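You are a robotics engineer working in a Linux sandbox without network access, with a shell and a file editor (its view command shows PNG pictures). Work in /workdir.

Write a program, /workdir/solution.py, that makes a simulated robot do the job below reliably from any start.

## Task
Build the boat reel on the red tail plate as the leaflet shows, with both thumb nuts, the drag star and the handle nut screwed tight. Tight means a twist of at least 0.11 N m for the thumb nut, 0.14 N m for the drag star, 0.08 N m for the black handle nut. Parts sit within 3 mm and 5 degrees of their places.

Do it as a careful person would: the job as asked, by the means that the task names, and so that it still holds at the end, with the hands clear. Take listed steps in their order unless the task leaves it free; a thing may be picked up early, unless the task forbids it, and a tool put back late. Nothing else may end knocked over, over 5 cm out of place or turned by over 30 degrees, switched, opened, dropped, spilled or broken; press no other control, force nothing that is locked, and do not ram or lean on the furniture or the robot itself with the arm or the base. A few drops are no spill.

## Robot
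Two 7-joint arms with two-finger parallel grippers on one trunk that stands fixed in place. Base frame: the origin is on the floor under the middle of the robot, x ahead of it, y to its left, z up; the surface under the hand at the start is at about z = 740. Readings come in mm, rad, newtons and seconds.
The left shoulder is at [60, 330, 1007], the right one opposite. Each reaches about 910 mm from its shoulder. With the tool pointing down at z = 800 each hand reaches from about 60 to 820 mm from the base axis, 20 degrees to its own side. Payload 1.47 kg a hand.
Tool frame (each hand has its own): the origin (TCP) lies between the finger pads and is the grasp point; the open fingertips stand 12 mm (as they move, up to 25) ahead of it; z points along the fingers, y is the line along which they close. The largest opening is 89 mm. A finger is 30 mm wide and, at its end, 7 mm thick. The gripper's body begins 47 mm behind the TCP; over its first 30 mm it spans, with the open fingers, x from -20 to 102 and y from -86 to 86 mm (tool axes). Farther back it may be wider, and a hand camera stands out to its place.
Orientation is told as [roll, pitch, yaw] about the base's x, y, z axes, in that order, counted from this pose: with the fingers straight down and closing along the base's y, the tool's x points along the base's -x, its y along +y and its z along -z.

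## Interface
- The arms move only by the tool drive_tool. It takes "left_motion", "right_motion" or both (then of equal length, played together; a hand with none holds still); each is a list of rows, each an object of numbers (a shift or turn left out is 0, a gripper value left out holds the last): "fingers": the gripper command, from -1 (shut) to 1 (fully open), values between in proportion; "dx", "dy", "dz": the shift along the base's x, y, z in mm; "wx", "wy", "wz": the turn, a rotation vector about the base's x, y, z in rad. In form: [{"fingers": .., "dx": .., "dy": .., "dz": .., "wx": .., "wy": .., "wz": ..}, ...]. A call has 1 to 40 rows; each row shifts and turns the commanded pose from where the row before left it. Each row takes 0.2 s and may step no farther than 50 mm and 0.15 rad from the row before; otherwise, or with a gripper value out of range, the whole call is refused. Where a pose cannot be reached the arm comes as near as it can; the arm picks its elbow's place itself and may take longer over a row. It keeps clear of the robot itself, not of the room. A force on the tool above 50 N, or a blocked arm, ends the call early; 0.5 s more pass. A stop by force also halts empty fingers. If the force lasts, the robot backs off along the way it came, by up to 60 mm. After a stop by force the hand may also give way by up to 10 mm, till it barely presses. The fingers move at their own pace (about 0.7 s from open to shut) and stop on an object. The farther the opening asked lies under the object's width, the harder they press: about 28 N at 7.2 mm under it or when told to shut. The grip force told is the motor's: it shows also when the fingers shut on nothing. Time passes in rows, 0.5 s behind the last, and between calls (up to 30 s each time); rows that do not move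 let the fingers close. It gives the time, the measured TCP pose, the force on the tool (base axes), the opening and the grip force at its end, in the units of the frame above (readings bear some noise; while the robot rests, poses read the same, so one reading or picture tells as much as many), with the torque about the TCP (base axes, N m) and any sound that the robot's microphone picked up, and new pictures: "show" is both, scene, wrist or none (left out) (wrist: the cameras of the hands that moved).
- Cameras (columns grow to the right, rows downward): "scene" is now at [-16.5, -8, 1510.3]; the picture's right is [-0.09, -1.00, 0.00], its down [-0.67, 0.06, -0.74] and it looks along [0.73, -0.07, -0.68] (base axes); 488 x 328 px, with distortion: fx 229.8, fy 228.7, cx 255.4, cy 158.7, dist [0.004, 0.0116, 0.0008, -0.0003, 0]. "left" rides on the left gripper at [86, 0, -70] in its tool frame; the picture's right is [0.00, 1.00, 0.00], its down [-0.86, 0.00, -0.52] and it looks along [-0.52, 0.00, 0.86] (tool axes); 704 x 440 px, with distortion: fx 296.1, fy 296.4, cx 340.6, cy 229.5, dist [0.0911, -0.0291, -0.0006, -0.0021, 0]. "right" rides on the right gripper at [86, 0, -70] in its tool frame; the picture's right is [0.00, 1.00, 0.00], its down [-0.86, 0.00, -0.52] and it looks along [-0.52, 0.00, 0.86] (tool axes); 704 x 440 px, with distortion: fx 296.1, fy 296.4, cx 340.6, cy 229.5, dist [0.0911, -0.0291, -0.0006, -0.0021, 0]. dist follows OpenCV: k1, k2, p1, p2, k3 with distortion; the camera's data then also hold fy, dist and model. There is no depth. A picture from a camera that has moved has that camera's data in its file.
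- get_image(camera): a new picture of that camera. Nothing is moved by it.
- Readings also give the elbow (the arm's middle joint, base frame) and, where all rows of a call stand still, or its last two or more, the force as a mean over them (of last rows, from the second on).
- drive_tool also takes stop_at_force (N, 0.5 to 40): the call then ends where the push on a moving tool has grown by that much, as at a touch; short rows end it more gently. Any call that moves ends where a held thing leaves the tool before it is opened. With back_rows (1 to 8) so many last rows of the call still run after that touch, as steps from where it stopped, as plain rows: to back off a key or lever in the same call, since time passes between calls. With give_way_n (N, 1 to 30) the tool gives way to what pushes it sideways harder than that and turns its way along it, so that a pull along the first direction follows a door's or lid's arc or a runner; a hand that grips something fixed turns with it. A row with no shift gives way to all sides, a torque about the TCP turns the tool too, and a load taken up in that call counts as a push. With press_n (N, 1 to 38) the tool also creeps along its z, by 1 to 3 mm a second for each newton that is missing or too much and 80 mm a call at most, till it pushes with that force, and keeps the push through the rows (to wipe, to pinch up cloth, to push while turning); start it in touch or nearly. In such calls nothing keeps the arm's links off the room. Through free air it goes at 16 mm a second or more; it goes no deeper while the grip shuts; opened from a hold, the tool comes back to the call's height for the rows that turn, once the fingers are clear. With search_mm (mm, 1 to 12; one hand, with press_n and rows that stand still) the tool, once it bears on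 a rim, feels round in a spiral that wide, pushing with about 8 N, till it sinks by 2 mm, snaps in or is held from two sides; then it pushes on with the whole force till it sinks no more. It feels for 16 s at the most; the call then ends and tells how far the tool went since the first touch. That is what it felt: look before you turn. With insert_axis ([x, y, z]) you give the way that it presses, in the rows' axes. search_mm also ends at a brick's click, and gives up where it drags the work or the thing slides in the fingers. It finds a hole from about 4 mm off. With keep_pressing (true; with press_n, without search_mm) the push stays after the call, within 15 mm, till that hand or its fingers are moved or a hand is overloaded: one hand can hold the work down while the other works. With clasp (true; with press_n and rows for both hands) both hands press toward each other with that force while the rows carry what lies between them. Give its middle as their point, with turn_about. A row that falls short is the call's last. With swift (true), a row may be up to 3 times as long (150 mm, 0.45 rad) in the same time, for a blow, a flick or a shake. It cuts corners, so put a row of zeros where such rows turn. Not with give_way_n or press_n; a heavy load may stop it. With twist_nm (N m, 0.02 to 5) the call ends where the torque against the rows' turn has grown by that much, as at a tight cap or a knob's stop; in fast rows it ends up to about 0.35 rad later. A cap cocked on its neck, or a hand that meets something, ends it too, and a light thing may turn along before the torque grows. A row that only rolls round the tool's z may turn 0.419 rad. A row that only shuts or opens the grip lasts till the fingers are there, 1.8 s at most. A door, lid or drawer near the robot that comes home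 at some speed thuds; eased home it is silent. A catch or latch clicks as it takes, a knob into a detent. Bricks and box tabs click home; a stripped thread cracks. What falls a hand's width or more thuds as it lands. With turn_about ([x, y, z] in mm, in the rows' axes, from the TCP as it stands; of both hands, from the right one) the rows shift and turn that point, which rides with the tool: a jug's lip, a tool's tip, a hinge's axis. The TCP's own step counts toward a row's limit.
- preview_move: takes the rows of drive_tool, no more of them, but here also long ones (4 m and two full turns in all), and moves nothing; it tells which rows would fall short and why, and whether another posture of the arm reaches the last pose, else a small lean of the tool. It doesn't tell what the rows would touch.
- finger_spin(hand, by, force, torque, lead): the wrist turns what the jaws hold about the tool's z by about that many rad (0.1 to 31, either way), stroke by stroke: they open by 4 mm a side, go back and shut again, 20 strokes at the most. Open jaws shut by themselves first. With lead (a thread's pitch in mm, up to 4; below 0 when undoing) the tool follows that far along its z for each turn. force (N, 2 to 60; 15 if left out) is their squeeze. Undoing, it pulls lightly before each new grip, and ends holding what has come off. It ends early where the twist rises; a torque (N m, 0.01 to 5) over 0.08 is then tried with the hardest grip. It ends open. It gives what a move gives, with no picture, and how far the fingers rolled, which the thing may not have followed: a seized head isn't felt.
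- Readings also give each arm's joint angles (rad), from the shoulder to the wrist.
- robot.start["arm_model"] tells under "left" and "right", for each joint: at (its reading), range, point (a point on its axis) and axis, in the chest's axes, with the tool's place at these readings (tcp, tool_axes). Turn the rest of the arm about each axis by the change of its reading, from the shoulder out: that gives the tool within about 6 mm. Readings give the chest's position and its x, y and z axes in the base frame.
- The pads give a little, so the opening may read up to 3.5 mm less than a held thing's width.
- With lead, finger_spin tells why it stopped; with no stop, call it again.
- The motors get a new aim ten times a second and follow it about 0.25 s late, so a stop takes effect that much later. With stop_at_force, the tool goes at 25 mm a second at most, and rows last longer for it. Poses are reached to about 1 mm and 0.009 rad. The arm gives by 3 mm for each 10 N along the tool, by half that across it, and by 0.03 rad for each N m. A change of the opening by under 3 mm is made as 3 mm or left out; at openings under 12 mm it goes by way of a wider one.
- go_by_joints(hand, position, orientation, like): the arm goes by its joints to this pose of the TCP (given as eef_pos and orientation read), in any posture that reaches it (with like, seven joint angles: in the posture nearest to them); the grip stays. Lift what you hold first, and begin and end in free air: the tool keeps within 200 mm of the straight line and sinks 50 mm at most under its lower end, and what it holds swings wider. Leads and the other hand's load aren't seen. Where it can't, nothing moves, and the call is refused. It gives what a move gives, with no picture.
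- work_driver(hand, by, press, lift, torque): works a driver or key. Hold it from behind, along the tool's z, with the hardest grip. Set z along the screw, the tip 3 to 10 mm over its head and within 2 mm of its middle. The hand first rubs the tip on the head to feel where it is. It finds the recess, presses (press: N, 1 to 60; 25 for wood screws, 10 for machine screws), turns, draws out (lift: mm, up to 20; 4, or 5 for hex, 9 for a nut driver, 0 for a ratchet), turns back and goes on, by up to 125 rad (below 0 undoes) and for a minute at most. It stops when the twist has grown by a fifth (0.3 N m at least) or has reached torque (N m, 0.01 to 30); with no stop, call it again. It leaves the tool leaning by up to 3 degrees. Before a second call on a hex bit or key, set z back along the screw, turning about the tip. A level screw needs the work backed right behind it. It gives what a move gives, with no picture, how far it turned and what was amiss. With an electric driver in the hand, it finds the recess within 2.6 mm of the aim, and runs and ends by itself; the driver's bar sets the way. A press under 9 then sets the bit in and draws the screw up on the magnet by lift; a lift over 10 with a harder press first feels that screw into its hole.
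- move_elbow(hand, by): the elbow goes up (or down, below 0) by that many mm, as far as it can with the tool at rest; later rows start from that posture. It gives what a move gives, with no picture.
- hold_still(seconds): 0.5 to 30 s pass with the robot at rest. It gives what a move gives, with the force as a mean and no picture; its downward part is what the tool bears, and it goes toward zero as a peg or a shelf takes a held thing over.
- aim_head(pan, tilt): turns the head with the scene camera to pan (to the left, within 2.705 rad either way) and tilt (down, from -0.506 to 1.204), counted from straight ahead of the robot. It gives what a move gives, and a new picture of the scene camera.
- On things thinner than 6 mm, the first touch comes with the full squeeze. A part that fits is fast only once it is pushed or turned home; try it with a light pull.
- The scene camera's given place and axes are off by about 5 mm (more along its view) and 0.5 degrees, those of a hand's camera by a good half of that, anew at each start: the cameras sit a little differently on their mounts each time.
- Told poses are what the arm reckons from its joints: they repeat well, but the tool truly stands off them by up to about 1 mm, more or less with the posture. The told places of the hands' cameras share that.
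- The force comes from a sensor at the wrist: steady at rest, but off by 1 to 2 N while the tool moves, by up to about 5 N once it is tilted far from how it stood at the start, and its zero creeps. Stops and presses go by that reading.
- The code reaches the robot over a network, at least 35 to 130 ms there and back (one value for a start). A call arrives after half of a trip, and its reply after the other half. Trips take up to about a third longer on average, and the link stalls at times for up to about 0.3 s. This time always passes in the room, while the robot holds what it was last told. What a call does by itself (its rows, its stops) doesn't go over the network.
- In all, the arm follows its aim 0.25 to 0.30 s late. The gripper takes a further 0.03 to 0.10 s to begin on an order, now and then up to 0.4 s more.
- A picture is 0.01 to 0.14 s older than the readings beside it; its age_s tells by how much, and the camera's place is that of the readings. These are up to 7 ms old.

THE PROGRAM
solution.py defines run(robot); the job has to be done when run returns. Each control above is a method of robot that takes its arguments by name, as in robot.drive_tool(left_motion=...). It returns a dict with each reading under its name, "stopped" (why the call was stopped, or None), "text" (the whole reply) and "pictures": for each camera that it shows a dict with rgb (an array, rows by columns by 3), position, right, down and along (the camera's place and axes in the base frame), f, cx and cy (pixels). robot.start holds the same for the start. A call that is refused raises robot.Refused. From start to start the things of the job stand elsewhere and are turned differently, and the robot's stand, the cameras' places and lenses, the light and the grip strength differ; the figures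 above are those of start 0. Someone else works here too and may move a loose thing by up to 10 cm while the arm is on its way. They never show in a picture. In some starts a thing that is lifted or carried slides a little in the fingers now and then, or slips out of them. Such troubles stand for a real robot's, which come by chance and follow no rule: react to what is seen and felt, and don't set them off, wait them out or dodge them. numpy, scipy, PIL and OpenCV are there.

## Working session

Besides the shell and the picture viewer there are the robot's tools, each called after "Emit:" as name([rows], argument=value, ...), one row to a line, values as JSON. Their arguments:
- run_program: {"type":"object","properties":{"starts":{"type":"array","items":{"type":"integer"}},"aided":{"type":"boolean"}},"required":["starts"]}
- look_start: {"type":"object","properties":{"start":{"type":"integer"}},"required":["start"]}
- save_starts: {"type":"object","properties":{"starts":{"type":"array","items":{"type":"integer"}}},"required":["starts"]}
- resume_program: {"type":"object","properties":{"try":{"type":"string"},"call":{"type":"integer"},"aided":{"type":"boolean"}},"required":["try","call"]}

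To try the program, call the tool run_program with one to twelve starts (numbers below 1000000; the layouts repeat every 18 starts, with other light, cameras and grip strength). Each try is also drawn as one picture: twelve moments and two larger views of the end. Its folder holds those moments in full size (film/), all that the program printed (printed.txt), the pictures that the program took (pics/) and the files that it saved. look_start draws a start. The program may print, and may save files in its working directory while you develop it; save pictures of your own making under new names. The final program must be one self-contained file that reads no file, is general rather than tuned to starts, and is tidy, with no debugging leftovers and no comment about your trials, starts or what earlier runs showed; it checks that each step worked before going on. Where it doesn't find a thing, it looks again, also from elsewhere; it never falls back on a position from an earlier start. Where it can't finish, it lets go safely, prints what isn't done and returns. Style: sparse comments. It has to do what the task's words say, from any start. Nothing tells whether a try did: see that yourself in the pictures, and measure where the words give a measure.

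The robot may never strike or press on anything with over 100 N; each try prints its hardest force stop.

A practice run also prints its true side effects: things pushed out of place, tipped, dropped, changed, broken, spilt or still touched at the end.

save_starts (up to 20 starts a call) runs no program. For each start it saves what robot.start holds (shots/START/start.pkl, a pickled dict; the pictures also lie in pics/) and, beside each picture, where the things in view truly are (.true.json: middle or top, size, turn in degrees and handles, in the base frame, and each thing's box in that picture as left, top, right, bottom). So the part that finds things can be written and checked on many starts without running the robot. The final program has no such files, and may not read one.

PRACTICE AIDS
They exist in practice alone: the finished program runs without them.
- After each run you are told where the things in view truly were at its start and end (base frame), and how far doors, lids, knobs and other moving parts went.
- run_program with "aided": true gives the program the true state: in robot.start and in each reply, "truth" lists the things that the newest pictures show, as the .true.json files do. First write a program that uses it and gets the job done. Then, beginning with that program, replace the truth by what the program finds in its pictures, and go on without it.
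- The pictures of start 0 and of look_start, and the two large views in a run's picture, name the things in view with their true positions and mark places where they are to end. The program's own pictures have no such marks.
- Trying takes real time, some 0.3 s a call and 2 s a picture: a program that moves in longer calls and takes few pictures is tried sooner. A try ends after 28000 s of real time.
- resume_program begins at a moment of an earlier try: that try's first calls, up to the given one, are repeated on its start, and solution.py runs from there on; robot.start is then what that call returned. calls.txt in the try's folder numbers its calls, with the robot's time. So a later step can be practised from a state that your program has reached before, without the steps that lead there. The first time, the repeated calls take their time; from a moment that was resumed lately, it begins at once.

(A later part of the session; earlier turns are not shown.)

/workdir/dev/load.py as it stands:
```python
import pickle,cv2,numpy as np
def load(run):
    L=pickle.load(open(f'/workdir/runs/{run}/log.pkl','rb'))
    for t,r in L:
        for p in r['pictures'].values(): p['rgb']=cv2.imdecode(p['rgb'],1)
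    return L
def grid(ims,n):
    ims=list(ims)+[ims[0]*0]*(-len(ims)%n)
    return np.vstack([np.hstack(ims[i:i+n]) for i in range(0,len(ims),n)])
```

```bash
cd /workdir; cat src/c_vision.py; cat dev/data.py; cat dev/build.py
```

```text
# ---------------------------------------------------------------- seeing

def tip_of(opening):
    """How far the fingertips stand ahead of the TCP."""
    return np.interp(opening, [0, 13, 21.4, 34.3, 43.9, 56.1, 66.7, 77.9, 88.8],
                     [24.3, 25, 25, 24.5, 23.6, 21.8, 19.4, 16.2, 12.3])


FINGER = Shape(block(-15, 15, 0, 7, -40, 0, BLACK), block(-11, 11, 7, 13.5, -42, -6, BLACK),
               block(-19, 19, 2, 24, -56, -36, BLACK), block(-19, 19, 10, 50, -80, -46, BLACK))


def fingers_at(tool, opening):
    return [(FINGER, tool @ turn(z=a) @ shift(0, opening / 2, tip_of(opening))) for a in (0, pi)]


class Camera:
    """A hand camera: straightens its pictures and keeps the correction to its told place."""

    def __init__(self, picture):
        self.size = picture["rgb"].shape[1::-1]
        self.told_focal = np.array([picture["f"], picture["fy"]])
        self.middle = np.array([picture["cx"], picture["cy"]])
        K = np.array([[picture["f"], 0, picture["cx"]], [0, picture["fy"], picture["cy"]], [0, 0, 1]])
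        self.maps = cv2.initUndistortRectifyMap(K, np.array(picture["dist"]), None, K, self.size, cv2.CV_32FC1)
        self.valid = cv2.erode(cv2.remap(np.ones(self.size[::-1], np.uint8), *self.maps, cv2.INTER_NEAREST),
                               np.ones((7, 7)), borderValue=0) > 0
        self.fix = np.zeros(7)


class View:
    def __init__(self, camera, picture, tool, opening):
        self.camera, self.tool, self.fingers = camera, tool, fingers_at(tool, opening)
        self.rgb = cv2.remap(picture["rgb"], *camera.maps, cv2.INTER_CUBIC, borderMode=cv2.BORDER_REPLICATE)
        self.told = pose(picture["position"], np.array([picture["right"], picture["down"], picture["along"]]).T)
        self.tones = cv2.GaussianBlur(np.log(self.rgb.astype(np.float32) + 25), None, 0.6)
        self.place()

    def place(self):
        self.pose = self.told @ from_twist(self.camera.fix[:6])
        self.eye = self.pose[:3, 3]
        self.focal = self.camera.told_focal * (1 + self.camera.fix[6])

    def project(self, points):
        c = (points - self.eye) @ self.pose[:3, :3]
        return c[..., :2] / np.maximum(c[..., 2:], 1) * self.focal + self.camera.middle

    def rays(self, pixels):
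        return np.c_[(pixels - self.camera.middle) / self.focal, np.ones(len(pixels))] @ self.pose[:3, :3].T

    def shows(self, points, blockers=()):
        u, v = np.clip(self.project(points), 0, np.array(self.camera.size) - 1).astype(int).T
        seen = self.camera.valid[v, u]
        for shape, T in [*self.fingers, *blockers]:
            rays = points[seen] - self.eye
            seen[seen] = shape.cast(T, self.eye, rays)[0] > 1 - 0.7 / norm(rays, axis=1)
        return seen


def sample(image, pixels):
    return cv2.remap(image, pixels.astype(np.float32), None, cv2.INTER_LINEAR, borderMode=cv2.BORDER_REPLICATE)


class Trace:
    """The visible edges of a shape in one view, with the picture's contrast along a short line across each."""

    def __init__(self, view, shape, T, blockers, reach):
        eye = apply(inv(T), view.eye)
        point, along, n1, n2 = shape.edges.transpose(1, 0, 2)
        sight = unit(eye - point)
        f1, f2 = (n1 * sight).sum(1), (n2 * sight).sum(1)
        outline = (f1 > 0) != (f2 > 0)
        chosen = np.flatnonzero(outline | (f1 > 0.1) & (f2 > 0.1) & ((n1 * n2).sum(1) < 0.5))
        chosen = chosen[:500]
        points = apply(T, point[chosen])
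        pixels = view.project(points)
        step = view.project(points + 0.1 * along[chosen] @ T[:3, :3].T) - pixels
        normals = unit(step[:, ::-1] * [1, -1])
        self.count = len(chosen)
        seen = view.shows(points, [(shape, T), *blockers])
        if seen.any():
            depth = (points[seen] - view.eye) @ view.pose[:3, 2]
            beside = [view.eye + view.rays(pixels[seen] + s * normals[seen]) * depth[:, None] for s in (-3, 3)]
            seen[seen] = view.shows(beside[0], blockers) & view.shows(beside[1], blockers)
        self.view, self.index = view, chosen[seen]
        self.points, self.pixels, self.normals = points[seen], pixels[seen], normals[seen]
        self.span = np.minimum(norm(step[seen], axis=1) * 20 / 3, 1)
        self.offsets = np.arange(-reach, reach + 0.1, 0.5)
        self.contrast = np.zeros((0, len(self.offsets)))
        if seen.any():
            lines = self.pixels[:, None] + np.arange(-reach - 0.5, reach + 0.6, 0.5)[:, None] * self.normals[:, None]
            side = self.normals[:, None, ::-1] * [1, -1]
            tones = sum(sample(view.tones, lines + s * side) for s in (-1, 0, 1)) / 3
            change = tones[:, 2:] - tones[:, :-2]
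            grey = change.mean(2, keepdims=True)
            self.contrast = np.sqrt(grey[..., 0] ** 2 + 4 * ((change - grey) ** 2).sum(2))

    def slopes(self, frame):
        """How far each edge moves in the picture per twist of the shape in this frame."""
        view = self.view
        c = (self.points - view.eye) @ view.pose[:3, :3]
        g = self.normals * view.focal / c[:, 2:]
        g = np.c_[g, -(g * c[:, :2]).sum(1) / c[:, 2]] @ view.pose[:3, :3].T @ frame[:3, :3]
        return np.c_[g, np.cross(apply(inv(frame), self.points), g)]

    def pull(self, moved, blur):
        """Where the nearby contrast draws each edge, and how much that is to be trusted."""
        power = self.contrast ** 2
        peak = np.zeros_like(power)
        peak[:, 1:-1] = power[:, 1:-1] * (power[:, 1:-1] >= np.maximum(power[:, 2:], power[:, :-2]))
        bend = np.zeros_like(power)
        bend[:, 1:-1] = (power[:, 2:] - power[:, :-2]) / (2 * power[:, 1:-1] - power[:, 2:] - power[:, :-2] + 1e-9) / 4
        at = self.offsets + np.clip(bend, -0.25, 0.25)
        weight = peak / (peak + 0.012) * np.exp(-0.5 * ((at - moved[:, None]) / blur) ** 2)
        total = weight.sum(1)
        return (weight * at).sum(1) / (total + 1e-9), total / (total + 0.3) * self.span


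def refine(shape, T, views, spread, blockers=(), reaches=(6, 3, 3), frame=None):
    """Moves a shape onto its edges in the views; spread is its uncertainty along and about the frame's axes."""
    if frame is None:
        frame = shift(*apply(T, shape.centre))
    local, prior = inv(frame) @ T, np.diag(1 / np.square(spread))
    for reach in reaches:
        traces = [t for t in (Trace(v, shape, frame @ local, blockers, reach + 2) for v in views) if len(t.index)]
        if not traces:
            break
        slopes = [t.slopes(frame) for t in traces]
        J = np.concatenate(slopes)
        so_far, step = twist_of(local @ inv(T) @ frame), np.zeros(6)
        for blur in np.linspace(reach / 2, max(reach / 4, 0.9), 5):
            target, weight = np.concatenate([t.pull(s @ step, blur) for t, s in zip(traces, slopes)], axis=1)
            weight *= 0.5
            step = np.linalg.solve(J.T @ (J * weight[:, None]) + prior, J.T @ (weight * target) - prior @ so_far)
        local = from_twist(step) @ local
    return frame @ local


def calibrate(views, things):
    """Finds each camera's true seat from views of the same things, given as (shape, pose, spread)."""
    cameras = list(dict.fromkeys(v.camera for v in views))
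    spread = np.r_[np.tile([3, 3, 3, 0.008, 0.008, 0.008, 0.01], len(cameras)), np.ravel([t[2] for t in things])]
    state = np.r_[np.ravel([c.fix for c in cameras]), np.zeros(6 * len(things))]
    first, prior = 7 * len(cameras), np.diag(spread ** -2.0)
    for reach in (14, 10, 7, 5, 3, 3, 0):
        poses = [T @ from_twist(x) for (_, T, _), x in zip(things, state[first:].reshape(-1, 6))]
        for camera, fix in zip(cameras, state[:first].reshape(-1, 7)):
            camera.fix = fix.copy()
        for view in views:
            view.place()
        if not reach:
            return poses
        placed = [(t[0], T) for t, T in zip(things, poses)]
        traces, slopes = [], []
        for view, (i, (shape, T)) in itertools.product(views, enumerate(placed)):
            trace = Trace(view, shape, T, placed[:i] + placed[i + 1:], reach + 2)
            J, k = np.zeros((len(trace.index), len(state))), 7 * cameras.index(view.camera)
            J[:, k:k + 6] = -trace.slopes(view.pose)
            J[:, k + 6] = ((trace.pixels - view.camera.middle) * trace.normals).sum(1)
            J[:, first + 6 * i:first + 6 * i + 6] = trace.slopes(T)
            traces.append(trace)
            slopes.append(J)
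        J, step = np.concatenate(slopes), np.zeros(len(state))
        for blur in np.linspace(reach / 2, max(reach / 4, 1.2), 6):
            target, weight = np.concatenate([t.pull(s @ step, blur) for t, s in zip(traces, slopes)], axis=1)
            weight *= 0.1
            step = np.linalg.solve(J.T @ (J * weight[:, None]) + prior, J.T @ (weight * target) - prior @ state)
        state += step
import sys,pickle; sys.path.insert(0,'/workdir/dev')
import build; build.build()
from sol import *
from load import load,grid
from rec import stream
RUNS=['007_start%d'%s for s in (1,2,4,5,7,8,9,14,17)]+['006_start13']
def tool_of(r,h): return pose(r[h+'_eef_pos'],Rotation.from_euler('xyz',r[h+'_orientation']).as_matrix()@np.diag([-1.,1,-1]))
def views_of(L,cams=None):
    cams=cams or {}; out=[]; last=None
    for tag,r in L:
        if 't' in r: last=r
        for h,p in r['pictures'].items():
            if h=='scene': continue
            if h not in cams: cams[h]=Camera(p)
            v=View(cams[h],p,tool_of(last,h),last[h+'_gripper_width']); v.tag=tag; v.hand=h; v.truth=r.get('truth',[]); v.r=last; out.append(v)
    return cams,out
def truths(V,name):
    for v in V:
        for t in v.truth:
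            if name in t['name']: return t
def draw(v,items,X=None,w=None,out=440,dots=True):
    im=v.rgb[:,:,::-1]
    if X is None: c=np.array([352,220.]); s=1.; size=(704,440)
    else:
        c=v.project(np.array(X,float)); wp=w*v.focal[0]/((X-v.eye)@v.pose[:3,2]); s=out/2/wp; size=(out,out)
    M=np.array([[s,0,size[0]/2-s*c[0]],[0,s,size[1]/2-s*c[1]]]); im=cv2.warpAffine(im,M,size,flags=cv2.INTER_CUBIC)
    for i,(sh,T) in enumerate(items):
        t=Trace(v,sh,T,items[:i]+items[i+1:],2)
        for p in t.pixels@M[:,:2].T+M[:,2]: cv2.circle(im,tuple((p*16).astype(int)),14 if X is not None else 8,(0,255,0),-1,cv2.LINE_AA,4)
    return im
import glob
def build(path='/workdir/dev/sol.py'):
    s='\n'.join(open(f).read() for f in sorted(glob.glob('/workdir/src/*.py')))
    open(path,'w').write(s); return s
if __name__=='__main__': build()
```

```bash
cd /workdir; cat dev/dims.py dev/load.py dev/rec.py; cat dev/phys.py; cat /tmp/d.py
```

```text
from data import *
np.set_printoptions(precision=2,suppress=True,linewidth=200)
def basis(shape):
    """per edge sample: displacement for each of 6 params (x,y,grow x,grow y,z0,z1) of its prism"""
    e=shape.edges; D=np.zeros((len(e),6,3)); D[:,0,0]=1; D[:,1,1]=1
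    for i,p in enumerate(shape.prisms):
        m=shape.owners==i; n=e[m,2].copy(); vert=np.abs(e[m,3,2])<0.5
        if len(p.limits)>12: D[m,2]=n
        else:
            c=p.corners.mean(0); h=np.ptp(p.corners,axis=0)/2; q=(e[m,0]-c)/h
            D[m,2,0]=q[:,0]; D[m,3,1]=q[:,1]
        z0,z1=p.corners[:,2].min(),p.corners[:,2].max(); u=(e[m,0,2]-z0)/(z1-z0); D[m,4,2]=1-u; D[m,5,2]=u
    return D
def normal(views,things,free_cam,blockers=(),blur=1.2):
    """things: (shape,T,spread). Returns Schur-reduced H,g over the dims of all things."""
    cams=list(dict.fromkeys(v.camera for v in views)); nd=[6*len(t[0].prisms) for t in things]; off=np.cumsum([0]+nd); N=off[-1]
    sp=np.r_[np.tile([3,3,3,.008,.008,.008,.01] if free_cam else [1e-3]*3+[1e-6]*4,len(cams)),np.ravel([t[2] for t in things])]
    H=np.zeros((N+len(sp),)*2); g=np.zeros(len(H)); placed=[t[:2] for t in things]
    for v in views:
        for i,(sh,T) in enumerate(placed):
            t=Trace(v,sh,T,placed[:i]+placed[i+1:]+list(blockers),5)
            if not len(t.index): continue
            r,w=t.pull(np.zeros(len(t.index)),blur); J=np.zeros((len(r),len(H))); s=t.slopes(T); k=N+7*cams.index(v.camera)
            J[:,k:k+6]=-t.slopes(v.pose); J[:,k+6]=((t.pixels-v.camera.middle)*t.normals).sum(1); k=N+7*len(cams)+6*i; J[:,k:k+6]=s
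            d=np.einsum('npk,nk->np',basis(sh)[t.index],s[:,:3])
            for p in range(6): J[np.arange(len(r)),off[i]+6*sh.owners[t.index]+p]=d[:,p]
            H+=J.T@(J*w[:,None]); g+=J.T@(w*r)
    H[N:,N:]+=np.diag(sp**-2.)*4; X=np.linalg.solve(H[N:,N:],np.c_[H[N:,:N],g[N:]])
    return H[:N,:N]-H[:N,N:]@X[:,:N], g[:N]-H[:N,N:]@X[:,N]
def report(H,g,shapes):
    x=np.linalg.solve(H+np.eye(len(H))*8,g).reshape(-1,6); k=0
    for sh in shapes:
        for p in sh.prisms:
            lo,hi=p.corners.min(0),p.corners.max(0); c=(lo+hi)/2; d=x[k]; k+=1
            w=2*np.abs(p.limits[0]-p.normals[0]@c)*2/(1+1*np.cos(pi/(len(p.limits)-2)))/2*(1+np.cos(pi/(len(p.limits)-2)))/np.cos(pi/(len(p.limits)-2))/2
            size=('D %.1f%+.2f'%(hi[0]-lo[0],2*d[2])) if len(p.limits)>12 else 'X %.1f%+.2f Y %.1f%+.2f'%(hi[0]-lo[0],2*d[2],hi[1]-lo[1],2*d[3])
            print(' c%d x %.1f%+.2f y %.1f%+.2f %s z %.1f%+.2f..%.1f%+.2f'%(p.colour,c[0],d[0],c[1],d[1],size,lo[2],d[4],hi[2],d[5]))
def jig_of(V):
    t=truths(V,'tail'); return np.array([round(t['centre'][0]/10)*10,round((t['centre'][1]+6)/10)*10,740.])
def calib(V,tags=('reel',)):
    J=jig_of(V); R=[v for v in V if v.tag in tags]
    th=[(JIG,shift(*J),[3,3,.3,.003,.003,.01]),(TAIL,shift(*J)@shift(z=12),[3,3,.3,.003,.003,.03])]
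    P=calibrate(R,th); return R,[(a[0],p,a[2]) for a,p in zip(th,P)],J
NAMES={'yellow spool':SPOOL,'reel foot':FOOT,'frame pillar':PILLAR,'bridge plate':BRIDGE,'steel pinion':PINION,'brass main gear':GEAR,'black drag washer':WASHER,'brass spacer':SPACER,'red side cover':COVER,'thumb nut':THUMB_NUT,'drag star':STAR,'crank handle':CRANK,'black handle nut':CAP_NUT}
def true_pose(t):
    sh=NAMES[t['name']]; y=np.radians(t['yaw']+(0 if sh is STAR else 90)); T=turn(z=y); c=np.array(t['centre'])-apply(T,sh.centre); c[2]=t['foot_top_z'][0]
    return shift(*c)@T
def cases(V):
    for tag in dict.fromkeys(v.tag for v in V if '@' in v.tag):
        W=[v for v in V if v.tag==tag]; n,c=tag.split('@'); c=np.array(eval(c))
        ts=[[t for t in v.truth if t['name']==n and norm(t['centre']-c)<2] for v in W]
        if all(ts) and len({t[0]['yaw'] for t in ts})==1: yield n,ts[0][0],W
import pickle,cv2,numpy as np
def load(run):
    L=pickle.load(open(f'/workdir/runs/{run}/log.pkl','rb'))
    for t,r in L:
        for p in r['pictures'].values(): p['rgb']=cv2.imdecode(p['rgb'],1)
    return L
def grid(ims,n):
    ims=list(ims)+[ims[0]*0]*(-len(ims)%n)
    return np.vstack([np.hstack(ims[i:i+n]) for i in range(0,len(ims),n)])
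"""Dev-only wrapper: logs every call (arguments, reply, pictures) to log.pkl as a stream."""
import pickle, cv2, numpy as np, time
class Rec:
    def __init__(s,robot,n0=0):
        s._r=robot; s.start=robot.start; s.Refused=robot.Refused; s.n=n0; s.tag=''
        s._f=open('log.pkl','wb'); s._t=open('log.txt','w'); s._keep('start',{},robot.start)
    def note(s,*a): print(*a,file=s._t,flush=True)
    def _keep(s,name,kw,r):
        r=dict(r); r['pictures']={c:{**p,'rgb':cv2.imencode('.png',p['rgb'])[1]} for c,p in r.get('pictures',{}).items()}
        r['call']=(s.n,name,kw); pickle.dump((s.tag,r),s._f); s._f.flush()
        if name=='start' or 't' not in r: return
        hs=[h for h in('left','right') if h+'_motion' in kw or kw.get('hand')==h]
        o={k:v for k,v in kw.items() if 'motion' not in k and k not in('show','hand')}
        x=[l for l in r['text'].split('\n') if l and not l.startswith(('t:','left_','right_','chest','head','left joints','right joints'))]
        f=lambda v,d:' '.join('%.*f'%(d,a) for a in v)
        s.note(s.n,'%.1f'%r['t'],s.tag,'' if name=='drive_tool' else name,o or '',*['%s[%s|%s] F[%s] M[%s] w%.1f g%.0f'%(h[0],f(r[h+'_eef_pos'],1),f(r[h+'_orientation'],3),f(r[h+'_wrist_force'],1),f(r[h+'_wrist_torque'],2),r[h+'_gripper_width'],r[h+'_gripper_force']) for h in hs],x or '')
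    def __getattr__(s,name):
        fn=getattr(s._r,name)
        def call(**kw):
            r=fn(**kw); s.n+=1; s._keep(name,kw,r); return r
        return call
def stream(run,decode=True):
    out=[]
    with open(f'/workdir/runs/{run}/log.pkl','rb') as f:
        while True:
            try: t,r=pickle.load(f)
            except (EOFError,pickle.UnpicklingError): break
            if decode:
                for p in r['pictures'].values(): p['rgb']=cv2.imdecode(p['rgb'],1)
            out.append((t,r))
    return out
import numpy as np, cv2
from collect import rot,rz,ori,split,wrist,campose,R0,Rot
from rec import Rec
class P:
    def __init__(s,robot,n0=0):
        s.robot=Rec(robot,n0); s.r=robot.start; s.aim={h:s.pose(h) for h in('left','right')}; s.T={}
    def pose(s,h): return np.array(s.r[h+'_eef_pos']), Rot.from_euler('xyz',s.r[h+'_orientation']).as_matrix()@R0
    def drive(s,h,poses,w=None,**kw):
        p0,Ra=s.aim[h]; rows=[]
        for p,R in poses:
            rows.append(dict(zip(['dx','dy','dz','wx','wy','wz'],map(float,[*(p-p0),*Rot.from_matrix(R@Ra.T).as_rotvec()])))); p0,Ra=p,R
        if w is not None: rows[0]['fingers']=float(np.clip(w/44.4-1,-1,1))
        s.r=r=s.robot.drive_tool(**{h+'_motion':rows},**kw); p,R=s.pose(h)
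        if r['stopped'] or 'press_n' in kw: s.aim[h]=(p,R)
        elif kw.get('swift'):
            w=Rot.from_matrix(R@Ra.T).as_rotvec(); k=1 if np.linalg.norm(p-p0)>1 or np.linalg.norm(w)>0.007 else 0.3
            s.aim[h]=(p0+k*(p-p0),rot(k*w)@Ra)
        else: s.aim[h]=(p0,Ra)
        return r
    def travel(s,h,p1,R1,zsafe=0,w=None,step=50,**kw):
        p1=np.array(p1,float); p0,Ra=s.aim[h]; t0,y0=split(Ra); t1,y1=split(R1)
        j=s.r[h+'_joint angles'][6]; psi=np.pi+(j if h=='left' else -j)
        m=wrist(h,p0,Ra)[1]; m+=2*np.pi*round((psi-m)/2/np.pi)
        dy=y1-y0; dy+=2*np.pi*round((wrist(h,p1,R1)[1]-m-dy)/2/np.pi)
        a=p0.copy(); b=p1.copy(); a[2]=max(a[2],zsafe); b[2]=max(b[2],zsafe); P=[]
        def seg(pa,pb,ta,tb,ya,yb):
            n=int(np.ceil(max(np.linalg.norm(pb-pa)/step,(np.linalg.norm(tb-ta)+abs(yb-ya))/0.3,1e-3)))
            for u in np.arange(1,n+1)/n: P.append((pa+(pb-pa)*u,rot(ta+(tb-ta)*u)@rz(ya+(yb-ya)*u)@R0))
        if a[2]>p0[2]: seg(p0,a,t0,t0,y0,y0); P.append(P[-1])
        seg(a,b,t0,t1,y0,y0+dy)
        if b[2]>p1[2]: P.append(P[-1]); seg(b,p1,t1,t1,y1,y1)
        r=s.drive(h,P+P[-1:],w,swift=True,**kw)
        if not r['stopped'] and np.linalg.norm(s.aim[h][0]-p1)>0.5: r=s.drive(h,[(p1,R1)]*2,swift=True,**kw)
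        return r
    def dz(s,h,z,step=10,w=None,xy=None,**kw):
        p,R=s.aim[h]; q=np.array([*(p[:2] if xy is None else xy),z]); n=int(np.ceil(np.linalg.norm(q-p)/step+1e-6))
        return s.drive(h,[(p+(q-p)*u/n,R) for u in range(1,n+1)],w,**kw)
    def grip(s,h,w,**kw): return s.drive(h,[s.aim[h]],w,**kw)
    def find(s,name,near):
        c=[t for t in s.r['truth'] if name in t['name']]
        return min(c,key=lambda t:np.linalg.norm(np.array(t['centre'][:2])-near)) if c else None
    def park(s,h): s.travel(h,*campose([380,420 if h=='left' else -420,1040],np.pi,-0.3),900,w=89)
def tip(w): return np.interp(w,[0,13,21.4,34.3,43.9,56.1,66.7,77.9,88.8],[24.3,25,25,24.5,23.6,21.8,19.4,16.2,12.3])
J=np.array([590,-50.])
def pick(s,h,name,near,off,zg,width,gyaw,sym):
    s.robot.tag=name.replace(' ','_')
    for k in range(5):
        s.travel(h,[*near,880],ori(np.pi,0),935,w=89,show='wrist'); t=s.find(name,near)
        y=np.radians(t['yaw']+90) if not sym else 0; c=np.array(t['centre'][:2])+(rz(y)@[*off,0])[:2]; zb=t['foot_top_z'][0]
        R=ori(gyaw+y,0); z=zb+zg+tip(width)
        s.travel(h,[*c,t['foot_top_z'][1]+45],R,0,w=min(89,width+16),show='wrist')
        s.dz(h,z,stop_at_force=6); s.grip(h,0); dzz=s.pose(h)[0][2]-zb
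        if not s.dz(h,z+25,5,show='wrist')['stopped']: return dzz
        s.grip(h,width+16); near=t['centre'][:2]
def put(s,h,name,near,off,zg,width,target,ztop,zrel,gyaw,sym,err=(0,0),release=True):
    dzz=pick(s,h,name,near,off,zg,width,gyaw,sym)
    R=ori(gyaw,0); xy=J+target+err
    s.travel(h,[*xy,ztop+dzz+6],R,max(ztop,842)+dzz+30,show='wrist'); s.robot.note('TRUE',s.find(name,J))
    r=s.dz(h,ztop+dzz-(8 if release else 3),1.5,stop_at_force=5)
    if not release: return dzz
    if r['stopped']: r=s.dz(h,ztop+dzz-8,1,stop_at_force=8)
    if r['stopped']: s.drive(h,[s.aim[h]]*2,press_n=8,search_mm=4,show='wrist')
    for k in range(2):
        if s.pose(h)[0][2]>zrel+dzz+2: r=s.dz(h,zrel+dzz,4,stop_at_force=6)
    s.grip(h,width+8,show='wrist'); s.dz(h,935,20,show='wrist'); s.robot.note('TRUE',s.find(name,J+target))
def run(robot):
    s=P(robot); pi=np.pi
    s.park('left'); s.park('right')
    put(s,'left','spool',[443,51],(0,0),34,58,(0,0),828,766,pi+np.radians(-59),1)
    put(s,'left','foot',[622,140],(0,-3.1),34,46.6,(0,35),817,766,pi/2,0)
    put(s,'left','pillar',[473,296],(0,0),30,12,(-39,0),842,780,pi,1)
    put(s,'left','pillar',[498,349],(0,0),30,12,(39,0),842,780,pi,1,err=(1.5,0))
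    put(s,'left','bridge',[656,270],(0,-22),12,7.5,(0,-22),842,810,pi/2,0)
    put(s,'left','pinion',[429,125],(0,0),2,13.4,(0,0),828,813,pi/2,1)
    put(s,'left','main gear',[666,404],(0,0),1.5,32,(0,-22),879,813,pi/2,1)
    s.park('left')
    put(s,'right','washer',[542,-190],(0,0),-2,27,(0,-22),879,825,-pi/2,1)
    put(s,'right','spacer',[693,-330],(0,0),8,13,(0,-22),879,824,-pi/2,1)
    put(s,'right','cover',[635,-199],(0,-22),23,24,(0,-22),879,813,-pi/2,0)
    dzz=put(s,'right','thumb nut',[560,-346],(0,0),2,18,(-39,0),842,0,pi,1,release=False)
    s.robot.note('dzz',dzz)
    s.robot.get_image(camera='right')
def turn(s,h,c,a,step,lead=0,w=None,pre=(),**kw):
    p,R=s.aim[h]; n=int(np.ceil(abs(a)/step-1e-6)); c=np.array([*c,0])
    return s.drive(h,list(pre)+[(c+rz(-a*u/n)@(p-c)-[0,0,lead*a*u/n/6.283],rz(-a*u/n)@R) for u in range(1,n+1)],w,**kw)
def look(s,h,name,near):
    r=s.robot.get_image(camera=h); s.r={**s.r,'truth':r['truth']}; s.robot.note('TRUE',s.find(name,near))
def curve(s,h,c,n,step):
    out=[]
    for k in range(n):
        r=turn(s,h,c,step,0.1); out.append('%.3f:%.2f'%(r[h+'_orientation'][2],r[h+'_wrist_torque'][2]))
        if 'sound' in r['text'] or 'crack' in r['text']: out.append('SOUND')
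    print(*out)
def strokes(s,h,name,c,width,a,lead,n,tw=0.06):
    for k in range(n):
        r=turn(s,h,c,a,0.3,lead,twist_nm=tw,swift=True); look(s,h,name,c)
        if r['stopped']: return
        s.grip(h,width+9); turn(s,h,c,-a,0.4,swift=True); s.grip(h,0)
def stair(s,h,name,c,width,tws,a=0.6,step=0.04):
    p0,Ra=s.aim[h]
    for tw in tws:
        s.grip(h,0); y0=s.r[h+'_orientation'][2]; r=turn(s,h,c,a,step,twist_nm=tw,show='wrist'); t=s.find(name,c); tp=s.find('tail',c)
        print('tw',tw,'turned %.3f'%((y0-r[h+'_orientation'][2])%6.283),'stop' if r['stopped'] else '-','M',r[h+'_wrist_torque'][2],'nut',t and (t['yaw'],t['centre']),'tail',tp and tp['yaw'],[l for l in r['text'].split('\n') if 'sound' in l or 'crack' in l])
        s.grip(h,width+9); s.travel(h,p0,Ra)
def strokes2(s,h,name,c,width,a,lead,n,tw,gap=10):
    p,R=s.aim[h]; z=p[2]; R=ori(split(R)[1],0); out=[]
    for k in range(n):
        r=turn(s,h,c,a,0.3,lead,twist_nm=tw,show='wrist' if k%3==0 else 'none',swift=True); t=s.find(name,c) if k%3==0 else None
        out.append((t and (t['yaw'],t['foot_top_z'][0]),r[h+'_eef_pos'][2],r[h+'_wrist_force'][2]))
        if r['stopped']: break
        z-=lead*a/6.283; s.grip(h,width+gap); p1,R1=s.aim[h]
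        s.drive(h,[(np.array([*c,z]),rz(a*(u/8-1))@R) for u in range(1,9)]+[(np.array([*c,z]),R)],swift=True); s.grip(h,0)
    print(name,out)
import sys; sys.path.insert(0,'/workdir/dev')
from dims import *
A={}; E={}; ims={}
for run in RUNS:
    cams,V=views_of([x for x in load(run) if x[0]=='reel' or '@' in x[0]]); calib(V)
    for v in V: v.place()
    for n,t,W in cases(V):
        if t['tilt']: continue
        sh=NAMES[n]; T0=true_pose(t); sp=[2,2,0.2,.002,.002,.05]; T=refine(sh,T0,W,sp)
        E.setdefault(n,[]).append(np.r_[(inv(T0)@T)[:3,3],np.degrees(yaw_of(inv(T0)@T))])
        a,b=normal(W,[(sh,T,sp)],False); A[n]=[A.get(n,[0,0])[0]+a,A.get(n,[0,0])[1]+b]
        if len(ims.setdefault(n,[]))<2: ims[n].append(draw(W[len(ims[n])%len(W)],[(sh,T)],apply(T,sh.centre),sh.radius*1.05,380))
for n in A:
    if len(sys.argv)>1 and not any(k in n for k in sys.argv[1:]): continue
    print(n,len(E[n]),np.mean(E[n],0),np.std(E[n],0)); report(*A[n],[NAMES[n]])
cv2.imwrite('/workdir/v/a.png',grid([i for n in ims if any(k in n for k in('foot','bridge','cover','star','crank','spool')) for i in ims[n]],4))
cv2.imwrite('/workdir/v/b.png',grid([i for n in ims if not any(k in n for k in('foot','bridge','cover','star','crank','spool')) for i in ims[n]],4))
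```

```bash
cd /workdir; cat dev/collect.py; head -40 alltrue.txt; wc alltrue.txt
```

```text
import numpy as np, pickle, cv2, time
from scipy.spatial.transform import Rotation as Rot
R0=np.diag([-1.,1,-1]); SH={'left':np.array([60,330,1007.]),'right':np.array([60,-330,1007.])}
def rot(v): return Rot.from_rotvec(v).as_matrix()
def rz(a): return rot([0,0,a])
def ori(yaw,pitch): return rz(yaw)@rot([0,-pitch,0])@R0
def split(R):
    ax=np.cross([0,0,-1],R[:,2]); s=np.linalg.norm(ax); t=ax/max(s,1e-9)*np.arctan2(s,-R[2,2])
    Y=rot(-t)@R@R0.T
    return t,np.arctan2(Y[1,0],Y[0,0])
def wrist(h,p,R):
    v=(SH[h]-(p-247*R[:,2]))@R
    return np.hypot(v[2],np.hypot(v[0],v[1])-76), np.arctan2(v[1],v[0])%(2*np.pi)
BOX=np.array([[-15,15,-58,58,-47,13],[-33,33,-86,86,-300,-40],[-58,112,-19,19,-300,-52]],float)
def clear(p,R,pts):
    q=(pts-p)@R; d=1e9
    for b in BOX:
        e=np.maximum(np.maximum(b[0::2]-q,q-b[1::2]),0); d=min(d,np.sqrt((e**2).sum(1).min()))
    return d
class C:
    def __init__(s,robot):
        s.robot=robot; s.r=robot.start; s.log=[]; s.f=open('log.txt','w'); s.keep('start',robot.start)
    def keep(s,tag,r):
        r=dict(r); r['pictures']={c:{**p,'rgb':cv2.imencode('.png',p['rgb'])[1]} for c,p in r.get('pictures',{}).items()}
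        s.log.append((tag,r))
    def pose(s,h): return np.array(s.r[h+'_eef_pos']), Rot.from_euler('xyz',s.r[h+'_orientation']).as_matrix()@R0
    def path(s,h,p1,R1,zsafe):
        p0,Ra=s.pose(h); t0,y0=split(Ra); t1,y1=split(R1)
        j=s.r[h+'_joint angles'][6]; psi=np.pi+(j if h=='left' else -j)
        m=wrist(h,p0,Ra)[1]; m+=2*np.pi*round((psi-m)/2/np.pi)
        dy=y1-y0; dy+=2*np.pi*round((wrist(h,p1,R1)[1]-m-dy)/2/np.pi)
        a=p0.copy(); b=p1.copy()
        if zsafe: a[2]=max(a[2],zsafe); b[2]=max(b[2],zsafe)
        P=[]
        def seg(pa,pb,ta,tb,ya,yb):
            n=int(np.ceil(max(np.linalg.norm(pb-pa)/65,(np.linalg.norm(tb-ta)+abs(yb-ya))/0.35,1e-3)))
            for u in np.arange(1,n+1)/n: P.append((pa+(pb-pa)*u,rot(ta+(tb-ta)*u)@rz(ya+(yb-ya)*u)@R0))
        if a[2]>p0[2]: seg(p0,a,t0,t0,y0,y0); P.append(P[-1])
        seg(a,b,t0,t1,y0,y0+dy)
        if b[2]>p1[2]: P.append(P[-1]); seg(b,p1,t1,t1,y1,y1)
        rows=[]
        for p,R in P:
            d=p-p0; w=Rot.from_matrix(R@Ra.T).as_rotvec(); p0,Ra=p,R
            rows.append(dict(zip(['dx','dy','dz','wx','wy','wz'],map(float,[*d,*w]))))
        return rows+[{}]
    def go(s,tag,zsafe=0,show='wrist',f=1,**T):
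        M={h+'_motion':s.path(h,*T[h],zsafe) for h in T}; n=max(map(len,M.values()))
        M={k:v+[{}]*(n-len(v)) for k,v in M.items()}
        for v in M.values(): v[0]={**v[0],'fingers':f}
        t=s.r['t']; s.r=r=s.robot.drive_tool(**M,swift=True,show=show); s.keep(tag,r)
        for h in T:
            p,R=s.pose(h)
            print(tag,h,n,'dt %.1f'%(r['t']-t),np.round(T[h][0]),'err',np.round(p-T[h][0],1),'%.3f'%np.linalg.norm(Rot.from_matrix(R@T[h][1].T).as_rotvec()),np.round(wrist(h,*T[h]),2),r[h+'_joint angles'],r[h+'_elbow'],r['stopped'],[l for l in r['text'].split('\n') if not l.startswith(('t:','left_','right_','chest','head','left joints','right joints'))],file=s.f,flush=True)
def campose(cam,yaw,pitch):
    R=ori(yaw,pitch); return np.array(cam)-R@[86,0,-70],R
def run(robot):
    c=C(robot)
    try:
        park={h:campose([380,sg*420,1040],np.pi,-0.3) for h,sg in (('left',1),('right',-1))}
        c.go('park',show='both',**park)
        T={}
        def upd():
            for t in c.r['truth']:
                T[t['name'],tuple(np.round(np.array(t['centre'])/20))]=t
        upd()
        w=[t for t in T.values() if 'washer' in t['name']][0]['centre']
        J=np.array([np.round((w[0]+48-40)/50)*50+40,np.round((w[1]+140)/50)*50,0])
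        for t in T.values():
            if t['name']=='tail plate': J=np.array([t['centre'][0],t['centre'][1]+6,0])
        for dx,a,b in [(-170,330,100),(-170,100,330),(-80,170,420),(-80,420,170),(10,330,100),(10,100,330),(110,170,420),(110,420,170)]:
            pt={-170:-0.15,-80:-0.33}.get(dx,-0.5)
            c.go('survey',f=1 if dx>-100 and dx<100 else -0.7,left=campose(J+[dx,a,1000],np.pi,pt),right=campose(J+[dx,-b,1000],np.pi,pt)); upd()
        for t in T.values():
            if t['name']=='tail plate': J=np.array([t['centre'][0],t['centre'][1]+6,0])
        c.go('park',show='none',**park)
        pts=[J+[140+0.3*z,y,740+z] for y in range(-260,260,15) for z in range(0,300,15)]
        for t in T.values():
            r=max(t['size'][:2])/2
            if r<100: pts+=[[t['centre'][0]+u,t['centre'][1]+v,t['foot_top_z'][1]] for u in np.linspace(-r,r,5) for v in np.linspace(-r,r,5)]
        pts=np.array(pts,float)
        def views(h,X,d,k):
            out=[]
            for yaw in np.arange(0,2*np.pi,0.26):
              for pitch in (-0.6,-0.3,0,0.3):
                for off in (0,0.25,-0.25):
                    b=0.54+pitch+off
                    if b>1.0: continue
                    v=rz(yaw)@[np.sin(b),0,-np.cos(b)]
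                    for dd in (d,d+30,d+60):
                        p,R=campose(X-dd*v,yaw,pitch); L,psi=wrist(h,p,R); L2=wrist(h,np.array([p[0],p[1],max(p[2],880)]),R)[0]
                        if max(L,L2)<635 and L>230 and 0.6<psi<5.7 and p[2]>790 and clear(p,R,pts)>20:
                            out.append((dd/60+abs(pitch)+abs(off)+abs(b-0.55),v,p,R,psi)); break
            sel=[]
            for i in range(k):
                if not out: break
                sel.append(min(out,key=lambda o:o[0]+0.15*abs(o[4]-np.pi)+sum(3*max(0,0.8-np.linalg.norm(o[1]-q[1])) for q in sel)))
            return sorted(sel,key=lambda o:o[4])
        for h in ('left','right'):
            for o in views(h,J+[0,0,780],180,5): c.go('reel',880,**{h:o[2:4]})
            todo=[t for t in T.values() if 'board' not in t['name'] and 'jig' not in t['name'] and 'tail' not in t['name'] and (t['centre'][1]>0)==(h=='left')]
            for i,t in enumerate(sorted(todo,key=lambda t:abs(t['centre'][1]))):
                V=views(h,np.array(t['centre']),150,3 if t['tilt'] or 'foot' in t['name'] else 2)
                for o in V[::1 if i%2 else -1]: c.go(t['name']+'@%d,%d,%d'%tuple(t['centre']),880,**{h:o[2:4]})
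            c.go('park',900,show='none',**{h:park[h]})
    finally:
        pickle.dump(c.log,open('log.pkl','wb'))
== start 0 [397.3, 236.9, 1070.2] [444.2, -129.0, 999.2] [0.1, -0.0, 1007.1] [-0.093, 0.742]
    black drag washer  [642, -90, 760] [27, 27, 3] yaw -90.0 tilt 0 [759.0, 762.0] 
    black handle nut   [668, -327, 760] [18, 18, 16] yaw 148.0 tilt 0 [752.0, 767.0] 
    brass main gear    [582, 319, 744] [32, 32, 8] yaw 66.0 tilt 0 [740.0, 748.0] 
    brass spacer       [756, -202, 762] [24, 24, 21] yaw 32.0 tilt 0 [752.0, 773.0] 
    bridge plate       [756, 370, 794] [94, 94, 69] yaw -90.0 tilt 0 [760.0, 829.0] 
    crank handle       [745, -295, 769] [18, 97, 34] yaw -90.0 tilt 0 [752.0, 786.0] 
    drag star          [546, -1, 744] [52, 54, 9] yaw 81.0 tilt 0 [740.0, 749.0] 
    drive board        [710, -195, 751] [270, 200, 23] yaw -90.0 tilt 0 [740.0, 763.0] 
    frame pillar       [782, 122, 762] [12, 12, 44] yaw -158.0 tilt 0 [740.0, 784.0] 
    frame pillar       [847, 340, 762] [12, 12, 44] yaw -47.0 tilt 0 [740.0, 784.0] 
    red side cover     [754, -117, 767] [94, 94, 30] yaw -90.0 tilt 0 [752.0, 782.0] 
    reel foot          [648, 147, 752] [17, 76, 44] yaw -90.0 tilt 112 [734.0, 769.0] 
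    steel pinion       [640, 487, 746] [13, 13, 12] yaw -13.0 tilt 0 [740.0, 752.0] 
    thumb nut          [576, -126, 745] [18, 18, 10] yaw 38.0 tilt 0 [740.0, 750.0] 
    thumb nut          [721, -374, 745] [18, 18, 10] yaw -134.0 tilt 0 [740.0, 750.0] 
    yellow spool       [559, 186, 761] [58, 58, 42] yaw 78.0 tilt 0 [740.0, 782.0] 
== start 1 [433.4, 162.9, 1072.7] [356.4, -162.4, 1094.4] [-0.0, 0.1, 1007.0] [-0.042, 0.916]
    black drag washer  [534, -194, 760] [27, 27, 3] yaw -88.0 tilt 0 [759.0, 762.0] 
    black handle nut   [496, -362, 748] [18, 18, 16] yaw -117.0 tilt 0 [740.0, 755.0] 
    brass main gear    [554, 70, 756] [32, 32, 8] yaw 119.0 tilt 0 [752.0, 760.0] 
    brass spacer       [653, -484, 750] [24, 24, 21] yaw -43.0 tilt 0 [740.0, 761.0] 
    bridge plate       [656, 270, 794] [94, 94, 69] yaw -90.0 tilt 0 [760.0, 829.0] 
    crank handle       [643, -396, 769] [18, 97, 34] yaw -88.0 tilt 0 [752.0, 786.0] 
    drag star          [567, -324, 756] [52, 54, 9] yaw -38.0 tilt 0 [752.0, 761.0] 
    frame board        [610, 195, 758] [270, 200, 36] yaw -90.0 tilt 0 [740.0, 776.0] 
    frame pillar       [477, 183, 762] [12, 12, 44] yaw -27.0 tilt 0 [740.0, 784.0] 
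    frame pillar       [701, 132, 774] [12, 12, 44] yaw 155.0 tilt 0 [752.0, 796.0] 
    red side cover     [647, -218, 767] [94, 94, 30] yaw -88.0 tilt 0 [752.0, 782.0] 
    reel foot          [478, 256, 748] [17, 76, 44] yaw 177.0 tilt 90 [740.0, 757.0] 
    steel pinion       [484, -6, 746] [13, 13, 12] yaw -20.0 tilt 0 [740.0, 752.0] 
    thumb nut          [337, -345, 745] [18, 18, 10] yaw -55.0 tilt 0 [740.0, 750.0] 
    thumb nut          [559, -262, 757] [18, 18, 10] yaw -78.0 tilt 0 [752.0, 761.0] 
    yellow spool       [749, 265, 761] [58, 58, 42] yaw -173.0 tilt 0 [740.0, 782.0] 
== start 2 [429.3, 173.4, 1010.9] [445.7, -124.5, 1031.3] [0.2, 0.1, 1007.1] [-0.084, 0.885]
    black drag washer  [599, -124, 760] [27, 27, 3] yaw -90.0 tilt 0 [759.0, 762.0] 
    black handle nut   [603, -441, 748] [18, 18, 16] yaw -178.0 tilt 0 [740.0, 755.0] 
    brass main gear    [446, 112, 744] [32, 32, 8] yaw 46.0 tilt 0 [740.0, 748.0] 
    brass spacer       [527, -356, 750] [24, 24, 21] yaw 30.0 tilt 0 [740.0, 761.0] 
    bridge plate       [706, 320, 794] [94, 94, 69] yaw -90.0 tilt 0 [760.0, 829.0] 
  305  4342 26145 alltrue.txt
```

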